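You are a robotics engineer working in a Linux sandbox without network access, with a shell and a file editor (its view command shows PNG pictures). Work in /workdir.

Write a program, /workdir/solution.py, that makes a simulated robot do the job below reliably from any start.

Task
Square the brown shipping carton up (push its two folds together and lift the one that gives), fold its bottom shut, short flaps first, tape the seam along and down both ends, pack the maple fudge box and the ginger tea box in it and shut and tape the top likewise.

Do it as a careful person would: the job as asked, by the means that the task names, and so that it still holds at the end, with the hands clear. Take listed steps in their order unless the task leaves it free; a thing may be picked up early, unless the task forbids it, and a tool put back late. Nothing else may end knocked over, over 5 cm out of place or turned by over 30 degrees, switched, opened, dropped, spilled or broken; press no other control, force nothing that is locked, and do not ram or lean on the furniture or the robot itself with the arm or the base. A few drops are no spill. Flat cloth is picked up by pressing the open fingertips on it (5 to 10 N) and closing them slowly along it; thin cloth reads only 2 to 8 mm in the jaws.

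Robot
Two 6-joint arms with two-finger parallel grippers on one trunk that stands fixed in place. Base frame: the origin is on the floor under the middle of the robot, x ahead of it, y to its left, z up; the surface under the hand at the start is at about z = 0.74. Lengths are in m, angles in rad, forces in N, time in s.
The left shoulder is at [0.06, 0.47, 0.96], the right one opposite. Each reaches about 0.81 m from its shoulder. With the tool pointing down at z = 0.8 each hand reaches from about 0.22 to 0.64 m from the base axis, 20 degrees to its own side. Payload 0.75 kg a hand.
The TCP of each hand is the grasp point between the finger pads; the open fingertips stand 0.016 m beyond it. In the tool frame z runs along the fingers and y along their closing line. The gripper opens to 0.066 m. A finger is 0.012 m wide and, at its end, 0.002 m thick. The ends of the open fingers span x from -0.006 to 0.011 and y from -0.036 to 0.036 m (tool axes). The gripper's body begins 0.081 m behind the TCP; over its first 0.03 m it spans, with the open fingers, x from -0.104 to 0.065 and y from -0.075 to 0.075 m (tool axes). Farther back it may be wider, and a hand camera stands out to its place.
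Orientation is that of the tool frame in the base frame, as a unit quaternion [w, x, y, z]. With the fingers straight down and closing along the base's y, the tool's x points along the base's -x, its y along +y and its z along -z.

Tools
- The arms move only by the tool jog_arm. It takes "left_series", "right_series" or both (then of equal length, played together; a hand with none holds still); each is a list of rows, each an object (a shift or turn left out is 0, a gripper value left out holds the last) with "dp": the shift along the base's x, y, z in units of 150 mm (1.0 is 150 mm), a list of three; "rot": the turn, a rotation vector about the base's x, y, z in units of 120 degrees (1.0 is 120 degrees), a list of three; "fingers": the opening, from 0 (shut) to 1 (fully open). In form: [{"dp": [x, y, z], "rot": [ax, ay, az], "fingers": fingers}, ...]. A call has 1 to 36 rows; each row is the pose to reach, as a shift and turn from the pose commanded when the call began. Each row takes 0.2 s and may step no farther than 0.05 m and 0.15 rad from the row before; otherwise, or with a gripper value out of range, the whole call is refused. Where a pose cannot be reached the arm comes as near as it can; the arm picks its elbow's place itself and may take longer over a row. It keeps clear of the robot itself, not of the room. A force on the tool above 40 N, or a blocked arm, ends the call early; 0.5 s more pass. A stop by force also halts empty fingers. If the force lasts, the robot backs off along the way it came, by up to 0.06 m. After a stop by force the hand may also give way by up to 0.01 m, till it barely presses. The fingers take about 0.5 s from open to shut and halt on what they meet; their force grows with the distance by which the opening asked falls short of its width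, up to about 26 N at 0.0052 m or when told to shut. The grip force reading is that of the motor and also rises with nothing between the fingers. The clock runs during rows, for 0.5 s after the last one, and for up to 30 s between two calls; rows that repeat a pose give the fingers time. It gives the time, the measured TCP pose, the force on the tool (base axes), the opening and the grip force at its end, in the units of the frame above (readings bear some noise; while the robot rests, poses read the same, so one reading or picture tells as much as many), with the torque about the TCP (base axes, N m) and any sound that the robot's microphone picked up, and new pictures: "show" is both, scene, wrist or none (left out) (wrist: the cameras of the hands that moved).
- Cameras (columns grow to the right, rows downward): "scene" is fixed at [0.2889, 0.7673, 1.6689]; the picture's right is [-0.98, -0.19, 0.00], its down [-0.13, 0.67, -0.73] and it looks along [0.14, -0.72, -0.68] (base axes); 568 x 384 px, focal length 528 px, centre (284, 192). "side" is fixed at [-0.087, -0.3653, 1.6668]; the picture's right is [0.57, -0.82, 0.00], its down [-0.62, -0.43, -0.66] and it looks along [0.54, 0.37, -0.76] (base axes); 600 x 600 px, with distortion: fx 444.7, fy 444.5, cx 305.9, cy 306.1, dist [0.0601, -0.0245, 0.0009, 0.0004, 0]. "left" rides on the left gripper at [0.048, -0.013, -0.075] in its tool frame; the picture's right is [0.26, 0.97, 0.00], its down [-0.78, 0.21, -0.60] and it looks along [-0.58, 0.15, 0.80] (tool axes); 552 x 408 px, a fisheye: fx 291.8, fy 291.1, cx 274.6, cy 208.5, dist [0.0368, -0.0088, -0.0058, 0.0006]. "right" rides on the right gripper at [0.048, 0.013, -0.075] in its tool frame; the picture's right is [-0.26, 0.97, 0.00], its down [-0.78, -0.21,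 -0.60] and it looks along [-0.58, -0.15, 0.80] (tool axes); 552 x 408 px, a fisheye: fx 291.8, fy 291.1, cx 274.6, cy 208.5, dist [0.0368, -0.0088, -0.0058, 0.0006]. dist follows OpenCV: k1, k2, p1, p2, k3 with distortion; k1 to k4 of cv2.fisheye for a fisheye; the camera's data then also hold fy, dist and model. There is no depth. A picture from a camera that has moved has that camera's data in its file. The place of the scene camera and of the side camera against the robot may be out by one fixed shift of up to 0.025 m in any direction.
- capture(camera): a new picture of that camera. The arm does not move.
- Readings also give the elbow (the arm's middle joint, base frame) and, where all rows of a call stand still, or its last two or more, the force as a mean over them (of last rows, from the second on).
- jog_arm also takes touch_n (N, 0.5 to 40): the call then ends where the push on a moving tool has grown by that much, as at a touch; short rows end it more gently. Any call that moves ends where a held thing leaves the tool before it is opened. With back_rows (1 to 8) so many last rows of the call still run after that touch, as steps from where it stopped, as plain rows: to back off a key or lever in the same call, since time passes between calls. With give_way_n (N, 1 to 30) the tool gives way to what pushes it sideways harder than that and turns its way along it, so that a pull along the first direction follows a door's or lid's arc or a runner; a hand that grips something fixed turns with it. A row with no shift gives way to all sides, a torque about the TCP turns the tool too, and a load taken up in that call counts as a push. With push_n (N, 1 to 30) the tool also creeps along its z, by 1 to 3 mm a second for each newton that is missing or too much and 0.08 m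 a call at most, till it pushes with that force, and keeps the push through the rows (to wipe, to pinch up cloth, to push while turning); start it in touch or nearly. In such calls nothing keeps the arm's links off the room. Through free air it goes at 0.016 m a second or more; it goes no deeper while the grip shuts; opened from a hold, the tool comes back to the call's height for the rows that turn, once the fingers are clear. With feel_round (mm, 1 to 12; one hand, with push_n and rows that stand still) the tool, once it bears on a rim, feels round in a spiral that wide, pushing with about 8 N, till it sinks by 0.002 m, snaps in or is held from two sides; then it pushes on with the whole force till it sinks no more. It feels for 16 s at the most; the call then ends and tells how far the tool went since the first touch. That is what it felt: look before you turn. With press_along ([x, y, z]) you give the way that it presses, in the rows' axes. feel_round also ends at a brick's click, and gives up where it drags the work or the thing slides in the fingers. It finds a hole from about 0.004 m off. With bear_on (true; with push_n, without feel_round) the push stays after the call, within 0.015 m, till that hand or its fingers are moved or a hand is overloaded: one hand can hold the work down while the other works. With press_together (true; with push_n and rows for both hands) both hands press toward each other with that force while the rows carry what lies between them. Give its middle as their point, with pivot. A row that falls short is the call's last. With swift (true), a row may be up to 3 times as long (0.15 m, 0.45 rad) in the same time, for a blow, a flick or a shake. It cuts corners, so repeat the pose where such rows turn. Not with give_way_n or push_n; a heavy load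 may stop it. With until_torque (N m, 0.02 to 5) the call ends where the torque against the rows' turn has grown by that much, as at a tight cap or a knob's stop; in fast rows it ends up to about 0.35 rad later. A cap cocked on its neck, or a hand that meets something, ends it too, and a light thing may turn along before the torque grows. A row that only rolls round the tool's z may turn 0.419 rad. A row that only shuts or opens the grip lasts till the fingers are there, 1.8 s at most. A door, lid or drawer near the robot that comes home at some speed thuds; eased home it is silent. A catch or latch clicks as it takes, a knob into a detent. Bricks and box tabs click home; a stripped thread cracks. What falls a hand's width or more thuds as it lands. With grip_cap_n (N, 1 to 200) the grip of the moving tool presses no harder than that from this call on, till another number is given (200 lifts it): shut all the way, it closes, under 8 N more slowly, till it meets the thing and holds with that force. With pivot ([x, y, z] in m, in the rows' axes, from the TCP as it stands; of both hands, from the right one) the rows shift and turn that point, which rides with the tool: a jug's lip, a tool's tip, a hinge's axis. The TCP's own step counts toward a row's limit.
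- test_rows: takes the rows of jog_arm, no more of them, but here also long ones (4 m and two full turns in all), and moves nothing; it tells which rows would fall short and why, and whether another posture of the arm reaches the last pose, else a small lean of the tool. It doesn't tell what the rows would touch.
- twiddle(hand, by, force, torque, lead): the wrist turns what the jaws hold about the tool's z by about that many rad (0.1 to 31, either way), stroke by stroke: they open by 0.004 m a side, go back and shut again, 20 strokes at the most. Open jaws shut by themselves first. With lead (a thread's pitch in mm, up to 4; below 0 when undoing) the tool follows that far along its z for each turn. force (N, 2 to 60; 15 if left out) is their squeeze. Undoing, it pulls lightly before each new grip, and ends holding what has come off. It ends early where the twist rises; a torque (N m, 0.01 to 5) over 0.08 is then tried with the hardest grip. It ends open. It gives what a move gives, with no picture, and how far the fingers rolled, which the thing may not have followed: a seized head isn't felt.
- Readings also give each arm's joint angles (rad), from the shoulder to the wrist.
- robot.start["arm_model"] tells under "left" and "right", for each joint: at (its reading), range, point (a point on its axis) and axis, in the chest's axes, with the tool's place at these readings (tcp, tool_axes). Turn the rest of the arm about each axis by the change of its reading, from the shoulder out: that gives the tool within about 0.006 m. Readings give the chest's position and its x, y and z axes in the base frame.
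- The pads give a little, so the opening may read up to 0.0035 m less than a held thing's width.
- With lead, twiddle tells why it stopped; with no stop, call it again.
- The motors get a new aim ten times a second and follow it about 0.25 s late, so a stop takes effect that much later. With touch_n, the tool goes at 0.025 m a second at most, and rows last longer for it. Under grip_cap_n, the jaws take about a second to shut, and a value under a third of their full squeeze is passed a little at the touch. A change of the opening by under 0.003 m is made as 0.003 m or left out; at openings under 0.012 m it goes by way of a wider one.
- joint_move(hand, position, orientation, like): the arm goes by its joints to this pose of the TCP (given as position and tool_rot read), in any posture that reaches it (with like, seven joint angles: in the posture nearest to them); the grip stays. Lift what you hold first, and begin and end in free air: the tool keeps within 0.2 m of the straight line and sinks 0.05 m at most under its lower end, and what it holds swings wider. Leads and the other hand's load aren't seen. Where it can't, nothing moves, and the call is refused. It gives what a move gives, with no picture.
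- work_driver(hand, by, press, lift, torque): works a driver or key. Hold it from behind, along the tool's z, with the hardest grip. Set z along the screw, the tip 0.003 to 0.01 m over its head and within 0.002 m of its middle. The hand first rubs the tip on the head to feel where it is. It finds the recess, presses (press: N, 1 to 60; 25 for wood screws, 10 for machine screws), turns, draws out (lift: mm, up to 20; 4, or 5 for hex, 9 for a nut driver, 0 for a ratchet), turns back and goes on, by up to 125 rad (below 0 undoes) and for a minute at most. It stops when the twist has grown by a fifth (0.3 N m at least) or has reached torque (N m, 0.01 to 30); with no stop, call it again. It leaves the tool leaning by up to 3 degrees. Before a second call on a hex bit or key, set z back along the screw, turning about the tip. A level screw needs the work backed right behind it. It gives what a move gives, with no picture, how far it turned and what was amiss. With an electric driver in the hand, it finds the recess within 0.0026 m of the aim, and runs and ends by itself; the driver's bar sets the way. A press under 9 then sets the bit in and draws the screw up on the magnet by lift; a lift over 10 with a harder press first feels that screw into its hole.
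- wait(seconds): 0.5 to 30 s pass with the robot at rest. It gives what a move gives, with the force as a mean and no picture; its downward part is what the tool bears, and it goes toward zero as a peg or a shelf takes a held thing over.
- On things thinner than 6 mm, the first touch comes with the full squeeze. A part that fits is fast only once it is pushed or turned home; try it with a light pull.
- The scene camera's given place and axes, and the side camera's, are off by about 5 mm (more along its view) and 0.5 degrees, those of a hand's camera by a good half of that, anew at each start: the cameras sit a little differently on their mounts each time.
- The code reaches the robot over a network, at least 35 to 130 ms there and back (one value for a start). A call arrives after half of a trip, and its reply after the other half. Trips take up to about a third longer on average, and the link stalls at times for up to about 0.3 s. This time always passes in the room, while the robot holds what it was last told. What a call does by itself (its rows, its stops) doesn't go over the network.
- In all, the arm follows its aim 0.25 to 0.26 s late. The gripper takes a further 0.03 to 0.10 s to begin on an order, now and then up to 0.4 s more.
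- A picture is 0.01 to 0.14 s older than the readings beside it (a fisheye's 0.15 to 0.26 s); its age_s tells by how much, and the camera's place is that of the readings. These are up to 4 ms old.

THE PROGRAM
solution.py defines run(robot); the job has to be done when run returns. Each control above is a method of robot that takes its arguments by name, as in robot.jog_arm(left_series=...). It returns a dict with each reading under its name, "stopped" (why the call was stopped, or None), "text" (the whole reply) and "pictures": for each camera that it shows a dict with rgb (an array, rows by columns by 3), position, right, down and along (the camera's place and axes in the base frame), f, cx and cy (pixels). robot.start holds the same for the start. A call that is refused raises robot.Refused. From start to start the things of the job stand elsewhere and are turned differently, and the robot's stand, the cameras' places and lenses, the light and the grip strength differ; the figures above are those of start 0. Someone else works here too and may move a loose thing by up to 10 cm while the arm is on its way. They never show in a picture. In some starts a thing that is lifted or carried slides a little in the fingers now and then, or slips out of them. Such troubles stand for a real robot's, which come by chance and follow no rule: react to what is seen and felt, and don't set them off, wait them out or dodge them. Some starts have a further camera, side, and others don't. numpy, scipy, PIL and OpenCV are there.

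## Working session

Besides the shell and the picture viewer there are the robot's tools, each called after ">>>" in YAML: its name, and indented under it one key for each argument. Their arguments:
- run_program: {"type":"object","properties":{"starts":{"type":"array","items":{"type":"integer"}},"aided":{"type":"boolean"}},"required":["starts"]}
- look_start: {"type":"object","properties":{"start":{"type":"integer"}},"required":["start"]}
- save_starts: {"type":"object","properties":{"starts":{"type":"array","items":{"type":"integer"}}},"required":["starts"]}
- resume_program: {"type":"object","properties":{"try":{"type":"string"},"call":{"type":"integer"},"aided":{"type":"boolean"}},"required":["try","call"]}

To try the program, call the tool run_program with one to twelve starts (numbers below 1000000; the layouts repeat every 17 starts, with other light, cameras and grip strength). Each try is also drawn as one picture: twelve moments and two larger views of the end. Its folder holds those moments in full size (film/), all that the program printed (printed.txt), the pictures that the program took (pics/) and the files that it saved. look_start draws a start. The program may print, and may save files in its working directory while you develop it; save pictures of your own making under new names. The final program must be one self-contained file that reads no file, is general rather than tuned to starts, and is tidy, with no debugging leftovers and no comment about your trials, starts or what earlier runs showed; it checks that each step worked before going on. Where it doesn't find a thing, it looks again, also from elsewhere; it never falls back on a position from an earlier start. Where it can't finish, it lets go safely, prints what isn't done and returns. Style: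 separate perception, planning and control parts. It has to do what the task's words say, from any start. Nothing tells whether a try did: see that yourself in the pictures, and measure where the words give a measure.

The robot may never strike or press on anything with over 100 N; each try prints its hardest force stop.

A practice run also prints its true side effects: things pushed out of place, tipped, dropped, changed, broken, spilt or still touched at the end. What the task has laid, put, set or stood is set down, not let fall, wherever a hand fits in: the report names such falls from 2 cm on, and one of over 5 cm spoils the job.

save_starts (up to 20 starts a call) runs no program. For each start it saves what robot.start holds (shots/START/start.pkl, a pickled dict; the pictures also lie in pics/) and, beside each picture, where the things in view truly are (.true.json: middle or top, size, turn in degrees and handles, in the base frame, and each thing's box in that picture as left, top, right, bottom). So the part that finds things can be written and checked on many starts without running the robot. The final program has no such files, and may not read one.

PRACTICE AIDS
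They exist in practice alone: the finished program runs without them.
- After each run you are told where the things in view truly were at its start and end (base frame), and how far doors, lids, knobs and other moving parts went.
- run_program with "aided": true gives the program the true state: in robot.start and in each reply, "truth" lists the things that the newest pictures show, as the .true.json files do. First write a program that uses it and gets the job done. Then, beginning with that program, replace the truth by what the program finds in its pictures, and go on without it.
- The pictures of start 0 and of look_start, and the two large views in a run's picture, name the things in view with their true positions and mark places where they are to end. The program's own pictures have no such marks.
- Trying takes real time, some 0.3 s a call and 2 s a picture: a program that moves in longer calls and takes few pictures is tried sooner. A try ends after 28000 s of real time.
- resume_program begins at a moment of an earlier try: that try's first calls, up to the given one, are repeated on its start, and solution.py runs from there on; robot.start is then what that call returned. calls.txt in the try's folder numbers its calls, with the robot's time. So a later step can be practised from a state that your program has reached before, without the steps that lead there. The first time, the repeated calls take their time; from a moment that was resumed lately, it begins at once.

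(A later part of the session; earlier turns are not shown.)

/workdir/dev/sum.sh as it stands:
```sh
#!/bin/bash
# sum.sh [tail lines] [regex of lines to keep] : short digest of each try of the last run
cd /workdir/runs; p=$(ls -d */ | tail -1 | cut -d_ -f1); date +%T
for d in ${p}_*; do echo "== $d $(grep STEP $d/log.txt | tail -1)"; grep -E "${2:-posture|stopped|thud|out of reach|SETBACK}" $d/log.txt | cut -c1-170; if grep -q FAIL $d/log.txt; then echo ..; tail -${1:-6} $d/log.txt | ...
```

>>> run_program:
  starts: [0,1,2,6,9,10,12,13]
  aided: true

```text
start 0: the program ran to its end; ended at 1093 s after 600 calls; force stops 0; side effects: none; picture: runs/067_start0/film.png
truly, at the start (base frame, m): brown shipping carton middle [0.501, -0.223, 0.742], turned -74.0 degrees; maple fudge box middle [0.574, 0.091, 0.78], turned -149.0 degrees; brown shipping carton inside top [0.458, -0.235, 0.818], turned -74.0 degrees; ginger tea box middle [0.514, 0.192, 0.779], turned -149.0 degrees; brown shipping carton left bottom flap middle [0.41, -0.212, 0.748], turned to 0.0 degrees (shut 90.0, open 0.0); brown shipping carton front bottom flap middle [0.416, -0.247, 0.742], turned to 0.0 degrees (shut 90.0, open 0.0); brown shipping carton back bottom flap middle [0.457, -0.391, 0.751], turned to 0.0 degrees (shut 90.0, open 0.0); brown shipping carton left wall middle [0.492, -0.189, 0.748], turned to 2.0 degrees (shut 90.0, open 0.0); brown shipping carton back wall middle [0.542, -0.367, 0.751], turned to 178.0 degrees (shut 90.0, open 0.0); brown shipping carton left top flap middle [0.574, -0.166, 0.748], turned to 0.0 degrees (shut 90.0, open 0.0); brown shipping carton front top flap middle [0.587, -0.199, 0.742], turned to 0.0 degrees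 (shut 90.0, open 0.0); brown shipping carton back top flap middle [0.628, -0.343, 0.751], turned to 0.0 degrees (shut 90.0, open 0.0); red tape gun middle [0.493, -0.568, 0.769], turned -5.0 degrees
truly, at the end (base frame, m): brown shipping carton middle [0.427, -0.22, 0.792], turned 175.0 degrees; maple fudge box middle [0.432, -0.105, 0.783], turned 178.0 degrees; brown shipping carton inside top [0.433, -0.143, 0.748], turned 175.0 degrees; ginger tea box middle [0.432, -0.172, 0.782], turned 175.0 degrees; brown shipping carton front top flap middle [0.43, -0.182, 0.843], turned to 90.2 degrees (shut 90.0, open 0.0); treat tray middle [0.55, 0.163, 0.745], turned -148.0 degrees; brown shipping carton right top flap middle [0.357, -0.135, 0.839], turned to 90.0 degrees (shut 90.0, open 0.0); brown shipping carton back top flap middle [0.43, -0.104, 0.843], turned to 90.3 degrees (shut 90.0, open 0.0); brown shipping carton left top flap middle [0.503, -0.151, 0.839], turned to 90.0 degrees (shut 90.0, open 0.0); brown shipping carton back wall middle [0.433, -0.066, 0.792], turned to 92.6 degrees (shut 90.0, open 0.0); brown shipping carton right wall middle [0.319, -0.134, 0.792], turned to 87.4 degrees (shut 90.0, open 0.0); brown shipping carton front bottom flap middle [0.43, -0.182, 0.742], turned to 90.0 degrees (shut 90.0, open 0.0); brown shipping carton left wall middle [0.542, -0.152, 0.792], turned to 87.4 degrees (shut 90.0, open 0.0); brown shipping carton left bottom flap middle [0.503, -0.151, 0.745], turned to 89.7 degrees (shut 90.0, open 0.0); brown shipping carton back bottom flap middle [0.43, -0.104, 0.742], turned to 90.0 degrees (shut 90.0, open 0.0)
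truly, parts that move: brown shipping carton left bottom flap turns from 90 (shut) to 0 (open) degrees: 0 at the start, 0 to 101.9 on the way, 89.7 at the end; brown shipping carton front bottom flap turns from 90 (shut) to 0 (open) degrees: 0 at the start, -0.1 to 90.3 on the way, 90 at the end; brown shipping carton back bottom flap turns from 90 (shut) to 0 (open) degrees: 0 at the start, -4.2 to 90.3 on the way, 90 at the end; brown shipping carton left wall turns from 90 (shut) to 0 (open) degrees: 2 at the start, 2 to 135 on the way, 87.4 at the end; brown shipping carton back wall turns from 90 (shut) to 0 (open) degrees: 178 at the start, 45 to 178 on the way, 92.6 at the end; brown shipping carton left top flap turns from 90 (shut) to 0 (open) degrees: 0 at the start, 0 to 93.7 on the way, 90 at the end; brown shipping carton front top flap turns from 90 (shut) to 0 (open) degrees: 0 at the start, -0.3 to 90.3 on the way, 90.2 at the end; brown shipping carton back top flap turns from 90 (shut) to 0 (open) degrees: 0 at the start, -8.5 to 90.3 on the way, 90.3 at the end

start 1: the program ran to its end; ended at 1090 s after 588 calls; force stops 0; side effects: none; picture: runs/067_start1/film.png
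truly, at the start (base frame, m): brown shipping carton middle [0.511, -0.21, 0.742], turned -94.0 degrees; maple fudge box middle [0.469, 0.084, 0.78], turned 132.0 degrees; brown shipping carton inside top [0.466, -0.206, 0.818], turned -94.0 degrees; ginger tea box middle [0.556, 0.162, 0.779], turned 132.0 degrees; brown shipping carton front bottom flap middle [0.422, -0.203, 0.742], turned to 0.0 degrees (shut 90.0, open 0.0); brown shipping carton left bottom flap middle [0.429, -0.168, 0.748], turned to 0.0 degrees (shut 90.0, open 0.0); brown shipping carton back bottom flap middle [0.411, -0.352, 0.751], turned to 0.0 degrees (shut 90.0, open 0.0); brown shipping carton left wall middle [0.514, -0.175, 0.748], turned to 2.0 degrees (shut 90.0, open 0.0); brown shipping carton back wall middle [0.499, -0.359, 0.751], turned to 178.0 degrees (shut 90.0, open 0.0); brown shipping carton right bottom flap middle [0.412, -0.388, 0.744], turned to -0.0 degrees (shut 90.0, open 0.0); brown shipping carton right wall middle [0.496, -0.394, 0.744], turned to 2.0 degrees (shut 90.0, open 0.0); brown shipping carton left top flap middle [0.598, -0.181, 0.748], turned to 0.0 degrees (shut 90.0, open 0.0); brown shipping carton front top flap middle [0.599, -0.217, 0.742], turned to 0.0 degrees (shut 90.0, open 0.0); brown shipping carton back top flap middle [0.588, -0.366, 0.751], turned to 0.0 degrees (shut 90.0, open 0.0); brown shipping carton right top flap middle [0.581, -0.401, 0.744], turned to -0.0 degrees (shut 90.0, open 0.0); treat tray middle [0.515, 0.125, 0.745], turned 132.0 degrees
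truly, at the end (base frame, m): brown shipping carton middle [0.423, -0.237, 0.792], turned 175.0 degrees; maple fudge box middle [0.427, -0.122, 0.783], turned 177.0 degrees; brown shipping carton inside top [0.43, -0.161, 0.748], turned 175.0 degrees; ginger tea box middle [0.425, -0.187, 0.782], turned 174.0 degrees; brown shipping carton front top flap middle [0.426, -0.199, 0.843], turned to 90.2 degrees (shut 90.0, open 0.0); brown shipping carton right top flap middle [0.354, -0.153, 0.839], turned to 90.0 degrees (shut 90.0, open 0.0); treat tray middle [0.521, 0.143, 0.745], turned 133.0 degrees; brown shipping carton back top flap middle [0.428, -0.122, 0.843], turned to 90.3 degrees (shut 90.0, open 0.0); brown shipping carton left top flap middle [0.5, -0.168, 0.839], turned to 90.0 degrees (shut 90.0, open 0.0); brown shipping carton right wall middle [0.315, -0.151, 0.792], turned to 87.9 degrees (shut 90.0, open 0.0); brown shipping carton back wall middle [0.431, -0.084, 0.792], turned to 92.1 degrees (shut 90.0, open 0.0); brown shipping carton front bottom flap middle [0.426, -0.199, 0.742], turned to 90.0 degrees (shut 90.0, open 0.0); brown shipping carton left wall middle [0.538, -0.17, 0.792], turned to 87.9 degrees (shut 90.0, open 0.0); brown shipping carton left bottom flap middle [0.5, -0.168, 0.745], turned to 89.7 degrees (shut 90.0, open 0.0); brown shipping carton back bottom flap middle [0.428, -0.122, 0.742], turned to 90.0 degrees (shut 90.0, open 0.0)
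truly, parts that move: brown shipping carton front bottom flap turns from 90 (shut) to 0 (open) degrees: 0 at the start, 0 to 90.3 on the way, 90 at the end; brown shipping carton left bottom flap turns from 90 (shut) to 0 (open) degrees: 0 at the start, 0 to 103.8 on the way, 89.7 at the end; brown shipping carton back bottom flap turns from 90 (shut) to 0 (open) degrees: 0 at the start, -4.3 to 90.3 on the way, 90 at the end; brown shipping carton left wall turns from 90 (shut) to 0 (open) degrees: 2 at the start, 2 to 135 on the way, 87.9 at the end; brown shipping carton back wall turns from 90 (shut) to 0 (open) degrees: 178 at the start, 45 to 178 on the way, 92.1 at the end; brown shipping carton right bottom flap turns from 90 (shut) to 0 (open) degrees: -0 at the start, -0 to 104.2 on the way, 89.7 at the end; brown shipping carton right wall turns from 90 (shut) to 0 (open) degrees: 2 at the start, 2 to 135 on the way, 87.9 at the end; brown shipping carton left top flap turns from 90 (shut) to 0 (open) degrees: 0 at the start, 0 to 94.6 on the way, 90 at the end

start 2: the program ran to its end; ended at 967 s after 550 calls; force stops 0; side effects: none; picture: runs/067_start2/film.png
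truly, at the start (base frame, m): brown shipping carton middle [0.528, -0.19, 0.742], turned -91.0 degrees; maple fudge box middle [0.453, 0.144, 0.78], turned 0.0 degrees; brown shipping carton inside top [0.484, -0.189, 0.818], turned -91.0 degrees; ginger tea box middle [0.453, 0.027, 0.779], turned 0.0 degrees; treat tray middle [0.453, 0.082, 0.745], turned 0.0 degrees; brown shipping carton back bottom flap middle [0.437, -0.338, 0.751], turned to 0.0 degrees (shut 90.0, open 0.0); brown shipping carton front bottom flap middle [0.439, -0.189, 0.742], turned to 0.0 degrees (shut 90.0, open 0.0); brown shipping carton left bottom flap middle [0.444, -0.154, 0.748], turned to 0.0 degrees (shut 90.0, open 0.0); brown shipping carton right bottom flap middle [0.44, -0.374, 0.744], turned to -0.0 degrees (shut 90.0, open 0.0); brown shipping carton back wall middle [0.526, -0.34, 0.751], turned to 178.0 degrees (shut 90.0, open 0.0); brown shipping carton left wall middle [0.529, -0.155, 0.748], turned to 2.0 degrees (shut 90.0, open 0.0); brown shipping carton right wall middle [0.525, -0.375, 0.744], turned to 2.0 degrees (shut 90.0, open 0.0)
truly, at the end (base frame, m): brown shipping carton middle [0.424, -0.247, 0.792], turned 174.0 degrees; maple fudge box middle [0.425, -0.134, 0.783], turned -5.0 degrees; brown shipping carton inside top [0.432, -0.171, 0.748], turned 174.0 degrees; ginger tea box middle [0.425, -0.204, 0.782], turned -6.0 degrees; brown shipping carton front top flap middle [0.428, -0.209, 0.843], turned to 90.2 degrees (shut 90.0, open 0.0); brown shipping carton right top flap middle [0.356, -0.161, 0.839], turned to 90.0 degrees (shut 90.0, open 0.0); treat tray middle [0.465, 0.097, 0.745], turned 2.0 degrees; brown shipping carton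 back top flap middle [0.43, -0.132, 0.843], turned to 90.3 degrees (shut 90.0, open 0.0); brown shipping carton left top flap middle [0.502, -0.18, 0.839], turned to 90.0 degrees (shut 90.0, open 0.0); brown shipping carton back wall middle [0.434, -0.094, 0.792], turned to 92.5 degrees (shut 90.0, open 0.0); brown shipping carton right wall middle [0.318, -0.158, 0.792], turned to 87.5 degrees (shut 90.0, open 0.0); brown shipping carton front bottom flap middle [0.428, -0.209, 0.742], turned to 90.0 degrees (shut 90.0, open 0.0); brown shipping carton left wall middle [0.54, -0.183, 0.792], turned to 87.5 degrees (shut 90.0, open 0.0); brown shipping carton back bottom flap middle [0.43, -0.132, 0.742], turned to 90.0 degrees (shut 90.0, open 0.0); brown shipping carton left bottom flap middle [0.502, -0.18, 0.745], turned to 89.7 degrees (shut 90.0, open 0.0); red tape gun middle [0.469, -0.538, 0.769], turned -6.0 degrees
truly, parts that move: brown shipping carton back bottom flap turns from 90 (shut) to 0 (open) degrees: 0 at the start, -4.3 to 90.3 on the way, 90 at the end; brown shipping carton front bottom flap turns from 90 (shut) to 0 (open) degrees: 0 at the start, -0.2 to 90.3 on the way, 90 at the end; brown shipping carton left bottom flap turns from 90 (shut) to 0 (open) degrees: 0 at the start, 0 to 101.4 on the way, 89.7 at the end; brown shipping carton right bottom flap turns from 90 (shut) to 0 (open) degrees: -0 at the start, -0 to 107 on the way, 89.7 at the end; brown shipping carton back wall turns from 90 (shut) to 0 (open) degrees: 178 at the start, 45 to 178 on the way, 92.5 at the end; brown shipping carton left wall turns from 90 (shut) to 0 (open) degrees: 2 at the start, 2 to 135 on the way, 87.5 at the end; brown shipping carton right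 wall turns from 90 (shut) to 0 (open) degrees: 2 at the start, 2 to 135 on the way, 87.5 at the end; brown shipping carton left top flap turns from 90 (shut) to 0 (open) degrees: 0 at the start, 0 to 95 on the way, 90 at the end

start 6: the program ran to its end; ended at 879 s after 494 calls; force stops 0; side effects: none; picture: runs/067_start6/film.png
truly, at the start (base frame, m): brown shipping carton middle [0.309, -0.077, 0.742], turned -67.0 degrees; maple fudge box middle [0.327, 0.27, 0.78], turned 8.0 degrees; brown shipping carton inside top [0.268, -0.094, 0.818], turned -67.0 degrees; ginger tea box middle [0.343, 0.154, 0.779], turned 8.0 degrees; treat tray middle [0.335, 0.209, 0.745], turned 8.0 degrees; brown shipping carton left wall middle [0.295, -0.045, 0.748], turned to 2.0 degrees (shut 90.0, open 0.0); brown shipping carton back wall middle [0.368, -0.215, 0.751], turned to 178.0 degrees (shut 90.0, open 0.0); brown shipping carton left top flap middle [0.373, -0.011, 0.748], turned to 0.0 degrees (shut 90.0, open 0.0); brown shipping carton front top flap middle [0.39, -0.042, 0.742], turned to 0.0 degrees (shut 90.0, open 0.0); brown shipping carton left bottom flap middle [0.217, -0.078, 0.748], turned to 0.0 degrees (shut 90.0, open 0.0); brown shipping carton front bottom flap middle [0.227, -0.112, 0.742], turned to 0.0 degrees (shut 90.0, open 0.0); brown shipping carton back top flap middle [0.449, -0.18, 0.751], turned to 0.0 degrees (shut 90.0, open 0.0); brown shipping carton back bottom flap middle [0.286, -0.25, 0.751], turned to 0.0 degrees (shut 90.0, open 0.0); carton leaflet middle [0.681, -0.116, 0.873], turned -100.0 degrees; red tape gun middle [0.338, -0.449, 0.769], turned -1.0 degrees
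truly, at the end (base frame, m): brown shipping carton middle [0.415, -0.155, 0.792], turned 175.0 degrees; maple fudge box middle [0.421, -0.043, 0.783], turned -3.0 degrees; brown shipping carton inside top [0.421, -0.078, 0.748], turned 175.0 degrees; ginger tea box middle [0.418, -0.108, 0.782], turned -4.0 degrees; treat tray middle [0.357, 0.214, 0.745], turned 10.0 degrees; brown shipping carton front top flap middle [0.418, -0.117, 0.843], turned to 90.2 degrees (shut 90.0, open 0.0); brown shipping carton right top flap middle [0.346, -0.071, 0.839], turned to 90.0 degrees (shut 90.0, open 0.0); brown shipping carton back top flap middle [0.42, -0.039, 0.843], turned to 90.3 degrees (shut 90.0, open 0.0); red tape gun middle [0.33, -0.447, 0.769], turned -1.0 degrees; brown shipping carton back wall middle [0.423, -0.001, 0.792], turned to 91.8 degrees (shut 90.0, open 0.0); brown shipping carton left top flap middle [0.492, -0.085, 0.839], turned to 90.0 degrees (shut 90.0, open 0.0); brown shipping carton right wall middle [0.307, -0.069, 0.792], turned to 88.2 degrees (shut 90.0, open 0.0); brown shipping carton left wall middle [0.53, -0.087, 0.792], turned to 88.2 degrees (shut 90.0, open 0.0); brown shipping carton back bottom flap middle [0.42, -0.039, 0.742], turned to 90.0 degrees (shut 90.0, open 0.0)
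truly, parts that move: brown shipping carton left wall turns from 90 (shut) to 0 (open) degrees: 2 at the start, 2 to 135 on the way, 88.2 at the end; brown shipping carton back wall turns from 90 (shut) to 0 (open) degrees: 178 at the start, 45 to 178 on the way, 91.8 at the end; brown shipping carton left top flap turns from 90 (shut) to 0 (open) degrees: 0 at the start, 0 to 92.2 on the way, 90 at the end; brown shipping carton front top flap turns from 90 (shut) to 0 (open) degrees: 0 at the start, -1.5 to 90.3 on the way, 90.2 at the end; brown shipping carton left bottom flap turns from 90 (shut) to 0 (open) degrees: 0 at the start, 0 to 101.3 on the way, 89.7 at the end; brown shipping carton front bottom flap turns from 90 (shut) to 0 (open) degrees: 0 at the start, -0.1 to 90.3 on the way, 90 at the end; brown shipping carton back top flap turns from 90 (shut) to 0 (open) degrees: 0 at the start, -3.1 to 90.3 on the way, 90.3 at the end; brown shipping carton back bottom flap turns from 90 (shut) to 0 (open) degrees: 0 at the start, -5.8 to 90.3 on the way, 90 at the end

start 9: the program ran to its end; ended at 1023 s after 564 calls; force stops 0; side effects: none; picture: runs/067_start9/film.png
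truly, at the start (base frame, m): brown shipping carton middle [0.344, -0.11, 0.742], turned -79.0 degrees; maple fudge box middle [0.436, 0.23, 0.78], turned -80.0 degrees; brown shipping carton inside top [0.301, -0.119, 0.818], turned -79.0 degrees; ginger tea box middle [0.32, 0.21, 0.779], turned -80.0 degrees; brown shipping carton left wall middle [0.337, -0.076, 0.748], turned to 2.0 degrees (shut 90.0, open 0.0); brown shipping carton left bottom flap middle [0.254, -0.092, 0.748], turned to 0.0 degrees (shut 90.0, open 0.0); brown shipping carton front bottom flap middle [0.257, -0.128, 0.742], turned to 0.0 degrees (shut 90.0, open 0.0); treat tray middle [0.375, 0.219, 0.745], turned -80.0 degrees; brown shipping carton back wall middle [0.374, -0.257, 0.751], turned to 178.0 degrees (shut 90.0, open 0.0); brown shipping carton left top flap middle [0.421, -0.059, 0.748], turned to 0.0 degrees (shut 90.0, open 0.0); brown shipping carton front top flap middle [0.431, -0.093, 0.742], turned to 0.0 degrees (shut 90.0, open 0.0); brown shipping carton back bottom flap middle [0.287, -0.275, 0.751], turned to 0.0 degrees (shut 90.0, open 0.0); brown shipping carton back top flap middle [0.461, -0.24, 0.751], turned to 0.0 degrees (shut 90.0, open 0.0); brown shipping carton right wall middle [0.381, -0.292, 0.744], turned to 2.0 degrees (shut 90.0, open 0.0); red tape gun middle [0.409, -0.439, 0.769], turned -7.0 degrees
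truly, at the end (base frame, m): brown shipping carton middle [0.434, -0.149, 0.792], turned 174.0 degrees; maple fudge box middle [0.439, -0.039, 0.783], turned -3.0 degrees; brown shipping carton inside top [0.441, -0.073, 0.748], turned 174.0 degrees; ginger tea box middle [0.435, -0.108, 0.782], turned -7.0 degrees; treat tray middle [0.392, 0.227, 0.745], turned -78.0 degrees; brown shipping carton front top flap middle [0.438, -0.111, 0.843], turned to 90.2 degrees (shut 90.0, open 0.0); brown shipping carton right top flap middle [0.365, -0.064, 0.839], turned to 90.0 degrees (shut 90.0, open 0.0); brown shipping carton back top flap middle [0.44, -0.034, 0.843], turned to 90.3 degrees (shut 90.0, open 0.0); brown shipping carton back wall middle [0.443, 0.004, 0.792], turned to 92.3 degrees (shut 90.0, open 0.0); red tape gun middle [0.403, -0.439, 0.769], turned -7.0 degrees; brown shipping carton left top flap middle [0.512, -0.081, 0.839], turned to 90.0 degrees (shut 90.0, open 0.0); brown shipping carton right wall middle [0.327, -0.061, 0.792], turned to 87.7 degrees (shut 90.0, open 0.0); brown shipping carton front bottom flap middle [0.438, -0.111, 0.742], turned to 90.0 degrees (shut 90.0, open 0.0); brown shipping carton back bottom flap middle [0.44, -0.034, 0.742], turned to 90.0 degrees (shut 90.0, open 0.0); brown shipping carton left wall middle [0.55, -0.083, 0.792], turned to 87.7 degrees (shut 90.0, open 0.0)
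truly, parts that move: brown shipping carton left wall turns from 90 (shut) to 0 (open) degrees: 2 at the start, 2 to 135 on the way, 87.7 at the end; brown shipping carton left bottom flap turns from 90 (shut) to 0 (open) degrees: 0 at the start, 0 to 104 on the way, 89.7 at the end; brown shipping carton front bottom flap turns from 90 (shut) to 0 (open) degrees: 0 at the start, -0.1 to 90.3 on the way, 90 at the end; brown shipping carton back wall turns from 90 (shut) to 0 (open) degrees: 178 at the start, 45 to 178 on the way, 92.3 at the end; brown shipping carton left top flap turns from 90 (shut) to 0 (open) degrees: 0 at the start, 0 to 90.9 on the way, 90 at the end; brown shipping carton front top flap turns from 90 (shut) to 0 (open) degrees: 0 at the start, -0.5 to 90.3 on the way, 90.2 at the end; brown shipping carton back bottom flap turns from 90 (shut) to 0 (open) degrees: 0 at the start, -5.7 to 90.3 on the way, 90 at the end; brown shipping carton back top flap turns from 90 (shut) to 0 (open) degrees: 0 at the start, -7.6 to 90.3 on the way, 90.3 at the end

start 10: the program ran to its end; ended at 1105 s after 594 calls; force stops 0; side effects: none; picture: runs/067_start10/film.png
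truly, at the start (base frame, m): brown shipping carton middle [0.43, -0.226, 0.742], turned -114.0 degrees; maple fudge box middle [0.549, 0.086, 0.78], turned -76.0 degrees; brown shipping carton inside top [0.389, -0.209, 0.818], turned -114.0 degrees; ginger tea box middle [0.435, 0.058, 0.779], turned -76.0 degrees; brown shipping carton back wall middle [0.37, -0.364, 0.751], turned to 178.0 degrees (shut 90.0, open 0.0); brown shipping carton back bottom flap middle [0.289, -0.328, 0.751], turned to 0.0 degrees (shut 90.0, open 0.0); brown shipping carton back top flap middle [0.452, -0.399, 0.751], turned to 0.0 degrees (shut 90.0, open 0.0); brown shipping carton left wall middle [0.444, -0.194, 0.748], turned to 2.0 degrees (shut 90.0, open 0.0); brown shipping carton front bottom flap middle [0.349, -0.191, 0.742], turned to 0.0 degrees (shut 90.0, open 0.0); brown shipping carton front top flap middle [0.511, -0.262, 0.742], turned to 0.0 degrees (shut 90.0, open 0.0); brown shipping carton left bottom flap middle [0.366, -0.16, 0.748], turned to 0.0 degrees (shut 90.0, open 0.0); brown shipping carton left top flap middle [0.522, -0.228, 0.748], turned to 0.0 degrees (shut 90.0, open 0.0); red tape gun middle [0.434, -0.577, 0.769], turned 4.0 degrees; carton leaflet middle [0.744, -0.366, 0.873], turned -92.0 degrees
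truly, at the end (base frame, m): brown shipping carton middle [0.416, -0.26, 0.792], turned 171.0 degrees; maple fudge box middle [0.427, -0.15, 0.783], turned -6.0 degrees; brown shipping carton inside top [0.428, -0.184, 0.748], turned 171.0 degrees; ginger tea box middle [0.418, -0.216, 0.782], turned -7.0 degrees; brown shipping carton front top flap middle [0.422, -0.222, 0.843], turned to 90.2 degrees (shut 90.0, open 0.0); brown shipping carton right top flap middle [0.353, -0.171, 0.839], turned to 90.0 degrees (shut 90.0, open 0.0); treat tray middle [0.502, 0.087, 0.745], turned -75.0 degrees; brown shipping carton back top flap middle [0.429, -0.145, 0.843], turned to 90.3 degrees (shut 90.0, open 0.0); brown shipping carton left top flap middle [0.498, -0.195, 0.839], turned to 90.0 degrees (shut 90.0, open 0.0); brown shipping carton back wall middle [0.435, -0.107, 0.792], turned to 91.6 degrees (shut 90.0, open 0.0); brown shipping carton right wall middle [0.315, -0.167, 0.792], turned to 88.4 degrees (shut 90.0, open 0.0); brown shipping carton left wall middle [0.536, -0.2, 0.792], turned to 88.4 degrees (shut 90.0, open 0.0); brown shipping carton front bottom flap middle [0.422, -0.222, 0.742], turned to 90.0 degrees (shut 90.0, open 0.0); brown shipping carton left bottom flap middle [0.498, -0.195, 0.745], turned to 89.7 degrees (shut 90.0, open 0.0); brown shipping carton back bottom flap middle [0.429, -0.145, 0.742], turned to 90.0 degrees (shut 90.0, open 0.0); red tape gun middle [0.429, -0.57, 0.769], turned 6.0 degrees
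truly, parts that move: brown shipping carton back wall turns from 90 (shut) to 0 (open) degrees: 178 at the start, 45 to 178 on the way, 91.6 at the end; brown shipping carton back bottom flap turns from 90 (shut) to 0 (open) degrees: 0 at the start, -4.9 to 90.3 on the way, 90 at the end; brown shipping carton back top flap turns from 90 (shut) to 0 (open) degrees: 0 at the start, -1.4 to 90.3 on the way, 90.3 at the end; brown shipping carton left wall turns from 90 (shut) to 0 (open) degrees: 2 at the start, 2 to 135 on the way, 88.4 at the end; brown shipping carton front bottom flap turns from 90 (shut) to 0 (open) degrees: 0 at the start, -0.2 to 90.3 on the way, 90 at the end; brown shipping carton front top flap turns from 90 (shut) to 0 (open) degrees: 0 at the start, -1.6 to 90.3 on the way, 90.2 at the end; brown shipping carton left bottom flap turns from 90 (shut) to 0 (open) degrees: 0 at the start, 0 to 101.9 on the way, 89.7 at the end; brown shipping carton left top flap turns from 90 (shut) to 0 (open) degrees: 0 at the start, 0 to 91.3 on the way, 90 at the end

start 12: the program ran to its end; ended at 907 s after 497 calls; force stops 0; side effects: none; picture: runs/067_start12/film.png
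truly, at the start (base frame, m): brown shipping carton middle [0.316, -0.072, 0.742], turned -73.0 degrees; maple fudge box middle [0.459, 0.309, 0.78], turned 21.0 degrees; brown shipping carton inside top [0.273, -0.086, 0.818], turned -73.0 degrees; ginger tea box middle [0.501, 0.199, 0.779], turned 21.0 degrees; treat tray middle [0.481, 0.251, 0.745], turned 21.0 degrees; brown shipping carton left bottom flap middle [0.224, -0.064, 0.748], turned to 0.0 degrees (shut 90.0, open 0.0); brown shipping carton front bottom flap middle [0.231, -0.099, 0.742], turned to 0.0 degrees (shut 90.0, open 0.0); brown shipping carton left wall middle [0.305, -0.039, 0.748], turned to 2.0 degrees (shut 90.0, open 0.0); brown shipping carton left top flap middle [0.386, -0.014, 0.748], turned to 0.0 degrees (shut 90.0, open 0.0); brown shipping carton back bottom flap middle [0.276, -0.242, 0.751], turned to 0.0 degrees (shut 90.0, open 0.0); brown shipping carton back wall middle [0.361, -0.215, 0.751], turned to 178.0 degrees (shut 90.0, open 0.0); brown shipping carton front top flap middle [0.401, -0.046, 0.742], turned to 0.0 degrees (shut 90.0, open 0.0); brown shipping carton right bottom flap middle [0.29, -0.274, 0.744], turned to -0.0 degrees (shut 90.0, open 0.0); brown shipping carton right wall middle [0.371, -0.249, 0.744], turned to 2.0 degrees (shut 90.0, open 0.0); brown shipping carton back top flap middle [0.445, -0.189, 0.751], turned to 0.0 degrees (shut 90.0, open 0.0); brown shipping carton right top flap middle [0.452, -0.224, 0.744], turned to -0.0 degrees (shut 90.0, open 0.0)
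truly, at the end (base frame, m): brown shipping carton middle [0.425, -0.151, 0.792], turned 174.0 degrees; maple fudge box middle [0.429, -0.035, 0.783], turned -4.0 degrees; brown shipping carton inside top [0.433, -0.075, 0.748], turned 174.0 degrees; ginger tea box middle [0.42, -0.102, 0.782], turned -6.0 degrees; treat tray middle [0.495, 0.268, 0.745], turned 22.0 degrees; brown shipping carton front top flap middle [0.429, -0.113, 0.843], turned to 90.2 degrees (shut 90.0, open 0.0); brown shipping carton right top flap middle [0.357, -0.065, 0.839], turned to 90.0 degrees (shut 90.0, open 0.0); brown shipping carton back top flap middle [0.431, -0.036, 0.843], turned to 90.3 degrees (shut 90.0, open 0.0); brown shipping carton back wall middle [0.435, 0.002, 0.792], turned to 92.4 degrees (shut 90.0, open 0.0); red tape gun middle [0.397, -0.427, 0.769], turned 20.0 degrees; brown shipping carton left top flap middle [0.503, -0.084, 0.839], turned to 90.0 degrees (shut 90.0, open 0.0); brown shipping carton right wall middle [0.319, -0.062, 0.792], turned to 87.6 degrees (shut 90.0, open 0.0); brown shipping carton front bottom flap middle [0.429, -0.113, 0.742], turned to 90.0 degrees (shut 90.0, open 0.0); brown shipping carton back bottom flap middle [0.431, -0.036, 0.742], turned to 90.0 degrees (shut 90.0, open 0.0); brown shipping carton left wall middle [0.541, -0.086, 0.792], turned to 87.6 degrees (shut 90.0, open 0.0); brown shipping carton right bottom flap middle [0.357, -0.065, 0.745], turned to 89.7 degrees (shut 90.0, open 0.0)
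truly, parts that move: brown shipping carton left bottom flap turns from 90 (shut) to 0 (open) degrees: 0 at the start, 0 to 98.8 on the way, 89.7 at the end; brown shipping carton front bottom flap turns from 90 (shut) to 0 (open) degrees: 0 at the start, 0 to 90.3 on the way, 90 at the end; brown shipping carton left wall turns from 90 (shut) to 0 (open) degrees: 2 at the start, 2 to 135 on the way, 87.6 at the end; brown shipping carton left top flap turns from 90 (shut) to 0 (open) degrees: 0 at the start, 0 to 91.9 on the way, 90 at the end; brown shipping carton back bottom flap turns from 90 (shut) to 0 (open) degrees: 0 at the start, -5.1 to 90.3 on the way, 90 at the end; brown shipping carton back wall turns from 90 (shut) to 0 (open) degrees: 178 at the start, 45 to 178 on the way, 92.4 at the end; brown shipping carton front top flap turns from 90 (shut) to 0 (open) degrees: 0 at the start, -0.5 to 90.3 on the way, 90.2 at the end; brown shipping carton right bottom flap turns from 90 (shut) to 0 (open) degrees: -0 at the start, -0 to 99.1 on the way, 89.7 at the end

start 13: the program ran to its end; ended at 960 s after 537 calls; force stops 1, the hardest at 40 N; side effects: none; picture: runs/067_start13/film.png
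truly, at the start (base frame, m): maple fudge box middle [0.535, 0.144, 0.78], turned -147.0 degrees; brown shipping carton inside top [0.386, -0.143, 0.818], turned -59.0 degrees; ginger tea box middle [0.471, 0.242, 0.779], turned -147.0 degrees; brown shipping carton left bottom flap middle [0.334, -0.134, 0.748], turned to 0.0 degrees (shut 90.0, open 0.0); brown shipping carton front bottom flap middle [0.348, -0.166, 0.742], turned to 0.0 degrees (shut 90.0, open 0.0); brown shipping carton left wall middle [0.407, -0.09, 0.748], turned to 2.0 degrees (shut 90.0, open 0.0); brown shipping carton left top flap middle [0.48, -0.047, 0.748], turned to 0.0 degrees (shut 90.0, open 0.0); brown shipping carton back bottom flap middle [0.425, -0.295, 0.751], turned to 0.0 degrees (shut 90.0, open 0.0); brown shipping carton front top flap middle [0.501, -0.075, 0.742], turned to 0.0 degrees (shut 90.0, open 0.0); brown shipping carton back wall middle [0.502, -0.249, 0.751], turned to 178.0 degrees (shut 90.0, open 0.0); brown shipping carton right bottom flap middle [0.447, -0.323, 0.744], turned to -0.0 degrees (shut 90.0, open 0.0)
truly, at the end (base frame, m): brown shipping carton middle [0.434, -0.15, 0.792], turned 176.0 degrees; maple fudge box middle [0.436, -0.025, 0.783], turned 177.0 degrees; brown shipping carton inside top [0.439, -0.074, 0.748], turned 176.0 degrees; ginger tea box middle [0.437, -0.098, 0.782], turned 176.0 degrees; treat tray middle [0.507, 0.212, 0.745], turned -146.0 degrees; brown shipping carton back top flap middle [0.437, -0.035, 0.843], turned to 90.3 degrees (shut 90.0, open 0.0); brown shipping carton back wall middle [0.44, 0.003, 0.792], turned to 91.7 degrees (shut 90.0, open 0.0); brown shipping carton front top flap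 middle [0.436, -0.112, 0.843], turned to 90.2 degrees (shut 90.0, open 0.0); brown shipping carton right top flap middle [0.363, -0.067, 0.839], turned to 90.0 degrees (shut 90.0, open 0.0); brown shipping carton left top flap middle [0.51, -0.079, 0.839], turned to 90.0 degrees (shut 90.0, open 0.0); brown shipping carton right wall middle [0.325, -0.066, 0.792], turned to 88.3 degrees (shut 90.0, open 0.0); brown shipping carton back bottom flap middle [0.437, -0.035, 0.742], turned to 90.0 degrees (shut 90.0, open 0.0); brown shipping carton left wall middle [0.548, -0.081, 0.792], turned to 88.3 degrees (shut 90.0, open 0.0); brown shipping carton front bottom flap middle [0.436, -0.112, 0.742], turned to 90.0 degrees (shut 90.0, open 0.0); brown shipping carton right bottom flap middle [0.363, -0.067, 0.745], turned to 89.7 degrees (shut 90.0, open 0.0); brown shipping carton left bottom flap middle [0.51, -0.079, 0.745], turned to 89.7 degrees (shut 90.0, open 0.0)
truly, parts that move: brown shipping carton left bottom flap turns from 90 (shut) to 0 (open) degrees: 0 at the start, 0 to 101.6 on the way, 89.7 at the end; brown shipping carton front bottom flap turns from 90 (shut) to 0 (open) degrees: 0 at the start, 0 to 90.3 on the way, 90 at the end; brown shipping carton left wall turns from 90 (shut) to 0 (open) degrees: 2 at the start, 2 to 135 on the way, 88.3 at the end; brown shipping carton left top flap turns from 90 (shut) to 0 (open) degrees: 0 at the start, 0 to 93.7 on the way, 90 at the end; brown shipping carton back bottom flap turns from 90 (shut) to 0 (open) degrees: 0 at the start, -5.2 to 90.3 on the way, 90 at the end; brown shipping carton front top flap turns from 90 (shut) to 0 (open) degrees: 0 at the start, -0.5 to 90.3 on the way, 90.2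 at the end; brown shipping carton back wall turns from 90 (shut) to 0 (open) degrees: 178 at the start, 45 to 178 on the way, 91.7 at the end; brown shipping carton right bottom flap turns from 90 (shut) to 0 (open) degrees: -0 at the start, -0 to 101.9 on the way, 89.7 at the end
```

```bash
cd /workdir; cp -r src src_067; dev/sum.sh 6 "stopped|thud|SETBACK|out of reach|cover|posture"
```

```text
00:32:47
== 067_start0 STEP 12 put the tray back call 564 t 1033 cpu 51
SETBACK 155 Setback while trying to square the carton up: the flat carton does not slide into reach
   cover 1.00
   cover 1.00
  posture right (42,27,57,11,86,43) margin 0.20 reach 0.597
  posture right (39,33,47,31,74,38) margin 0.23 reach 0.601
   cover 1.00
   cover 1.00
== 067_start1 STEP 12 put the tray back call 559 t 1042 cpu 50
SETBACK 250 Setback while trying to tape the bottom: no tape came off
   cover 1.00
   cover 1.00
  posture right (39,33,47,31,75,37) margin 0.26 reach 0.598
   cover 1.00
   cover 1.00
== 067_start10 STEP 12 put the tray back call 565 t 1055 cpu 49
   cover 1.00
   cover 1.00
  posture right (42,29,55,11,87,42) margin 0.16 reach 0.601
  posture right (39,33,47,31,75,37) margin 0.15 reach 0.606
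SETBACK 480 Setback while trying to tape the top: the tape tore off too soon
   cover 1.00
   cover 0.90
   cover 1.00
   cover 1.00
== 067_start12 STEP 12 put the tray back call 481 t 880 cpu 47
   cover 1.00
   cover 1.00
  posture right (38,33,47,32,75,37) margin 0.26 reach 0.599
   cover 1.00
   cover 1.00
== 067_start13 STEP 12 put the tray back call 502 t 907 cpu 47
   cover 1.00
   cover 1.00
  posture right (42,27,57,11,86,42) margin 0.20 reach 0.597
  posture right (39,33,47,31,75,37) margin 0.22 reach 0.602
   cover 1.00
   cover 1.00
    ! 511 stopped in row 9 (left hand): the force on the tool passed its limit at 40 N (the readings are from after the stop); the commanded pose is now the measured one
SETBACK 511 Setback while trying to put the tray back: a move ended early (stopped in row 9 (left hand): the force on the tool passed its limit at 40 N (the readings are 
   cover 1.00
== 067_start2 STEP 12 put the tray back call 521 t 919 cpu 49
   cover 1.00
   cover 1.00
  posture right (42,27,58,11,86,42) margin 0.21 reach 0.595
  posture right (39,33,47,31,75,37) margin 0.24 reach 0.600
SETBACK 439 Setback while trying to tape the top: the tape gun has slid in the fingers
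   cover 1.00
   cover 1.00
== 067_start6 STEP 12 put the tray back call 478 t 852 cpu 46
   cover 1.00
   cover 1.00
  posture right (39,33,47,31,75,37) margin 0.28 reach 0.596
   cover 1.00
   cover 1.00
== 067_start9 STEP 12 put the tray back call 548 t 997 cpu 47
   cover 1.00
   cover 1.00
  posture right (39,33,47,31,75,37) margin 0.26 reach 0.598
SETBACK 463 Setback while trying to tape the top: the tape tore off too soon
   cover 1.00
   cover 0.90
   cover 1.00
   cover 1.00
```

View /workdir/runs/067_start6/film.png

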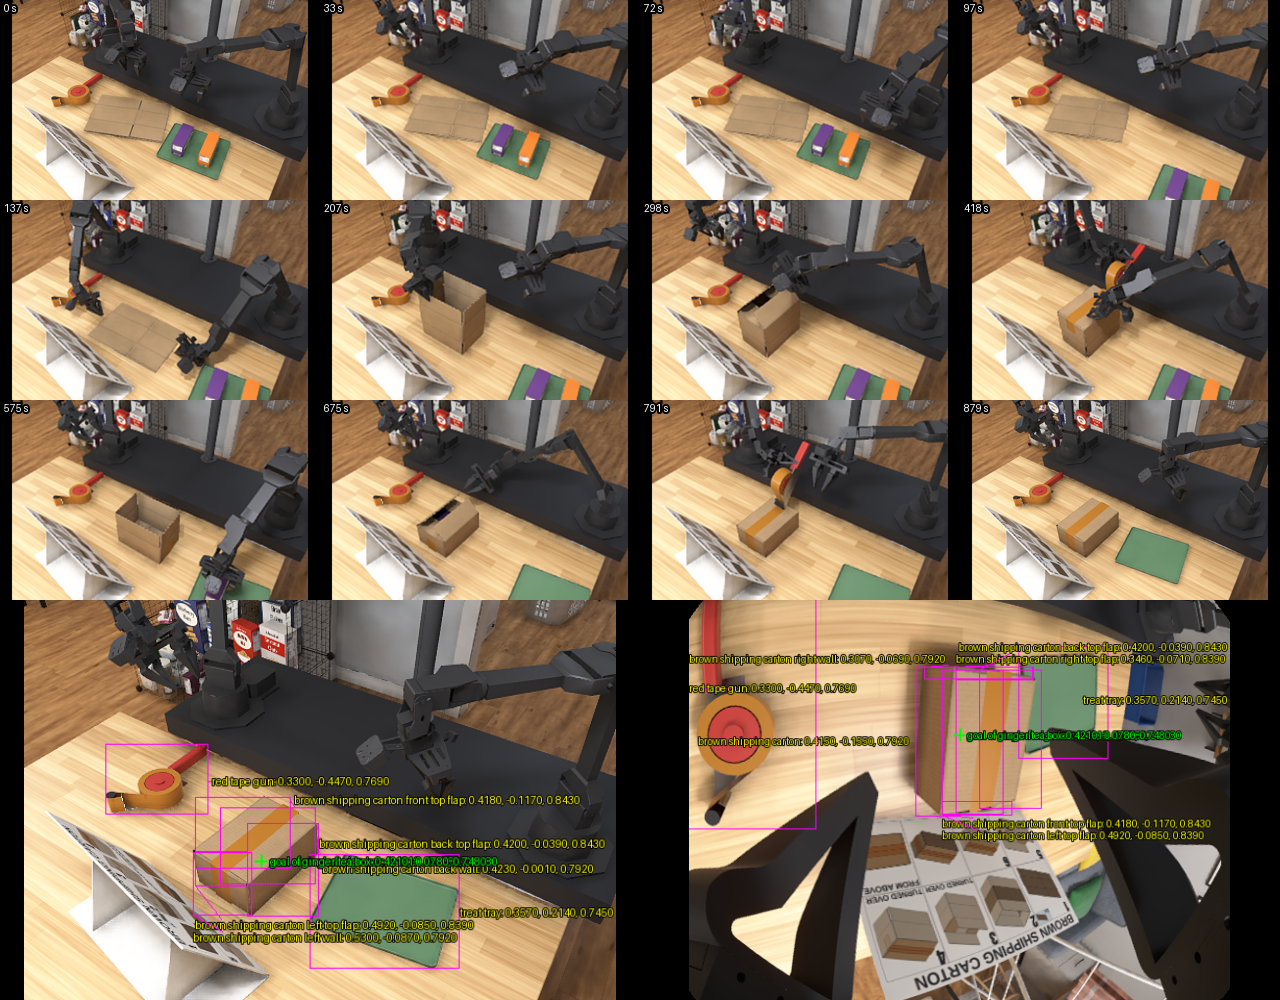

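```bash
cd /workdir/runs; echo; grep -B22 -A6 "SETBACK" 067_start9/log.txt | sed 's/ b(90,90,90,90)//' | cut -c1-150; echo ======; grep -B14 "SETBACK" 067_start10/log.txt | sed 's/ b(90,90,90,90)//' | cut -c1-150
```

```text
    437 slide r(0,0,-1)g21.8 C(438,-75,792) az175 w87 t(90,90,90,90) 
    438 lift r(-2,1,-1)g21.8  slip(-6,1,3)(0,0,0)0.0
    439 hang r(-2,0,-3)g21.8  slip(-5,0,3)(0,0,0)0.0
    442 bring r(-2,3,0)g21.8  slip(-5,2,4)(6,0,2)0.4
    447 behind r(-1,0,-1)g21.8  slip(-5,3,5)(6,0,2)0.4
    ! 448 heard: rip
    448 far_press l(0,-2,3)g30.9 r(-1,2,-3)g25.8  slip(-10,17,3)(6,0,2)0.4
    ! 449 heard: rip
    449 far_wall r(-1,3,-7)g26.0 C(438,-75,792) az176 w87 t(90,90,90,90) slip(-10,18,3)(6,0,2)0.4
    450 far_ease l(0,-2,3)g30.9 r(-3,6,-3)g21.8  slip(1,4,2)(6,0,2)0.4
    ! 453 heard: rip
    453 far_edge r(3,-4,-4)g21.8  slip(1,3,3)(10,0,5)-2.5
    ! 454 heard: rip, rip
    454 first_half r(5,-4,1)g21.8  slip(1,3,2)(6,1,5)-2.5
    455 leave l(3,-2,2)g29.9  slip(1,4,2)(6,1,5)-2.5
    ! 456 heard: rip, rip, rip, rip
    456 second_half r(3,0,-4)g21.8  slip(2,3,2)(6,1,5)-2.5
    461 press l(0,1,2)g66.0  slip(2,3,2)(4,3,5)-2.5
    ! 462 heard: rip
    462 near_edge r(3,2,7)g21.8  slip(1,5,2)(4,3,5)-2.5
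    ! 463 heard: snap
    463 near_press l(0,1,2)g66.0 r(19,-3,0)g21.8  slip(4,2,2)(4,3,5)-2.5
SETBACK 463 Setback while trying to tape the top: the tape tore off too soon
    466 leave r(2,0,-4)g21.8  slip(3,1,2)(4,3,5)-2.5
    469 bring r(3,0,-5)g21.8  slip(1,1,2)(8,3,2)-1.1
    470 lay r(3,-2,-1)g21.8  slip(0,-1,3)(8,3,2)-1.1
    471 slide r(3,-2,-1)g21.8  
    472 leave r(0,-1,-7)g52.7  
  see w90 481 brown 0.03 (439,-74) -4.8 s0.53 
======
    466 far_wall r(0,2,-8)g26.4  slip(-11,20,1)(2,0,2)0.4
    467 far_ease l(-3,0,2)g29.7 r(-3,6,-5)g21.8  slip(1,6,1)(2,0,2)0.4
    ! 470 heard: rip
    470 far_edge r(3,-5,-4)g21.8  slip(1,5,0)(8,0,3)-1.6
    ! 471 heard: rip, rip
    471 first_half r(6,-5,0)g21.8  slip(0,5,1)(5,1,3)-1.6
    472 leave l(0,0,2)g29.5  slip(0,4,1)(5,1,3)-1.6
    ! 473 heard: rip, rip, rip, rip
    473 second_half r(3,-2,-5)g21.8  slip(2,6,-1)(5,1,3)-1.6
    478 press l(1,-2,1)g65.8  slip(2,6,0)(2,3,3)-1.6
    ! 479 heard: rip
    479 near_edge r(5,1,4)g22.0  slip(3,7,0)(2,3,3)-1.6
    ! 480 heard: snap
    480 near_press l(1,-2,1)g65.8 r(20,-4,-3)g21.8  slip(6,3,0)(2,3,3)-1.6
SETBACK 480 Setback while trying to tape the top: the tape tore off too soon
```

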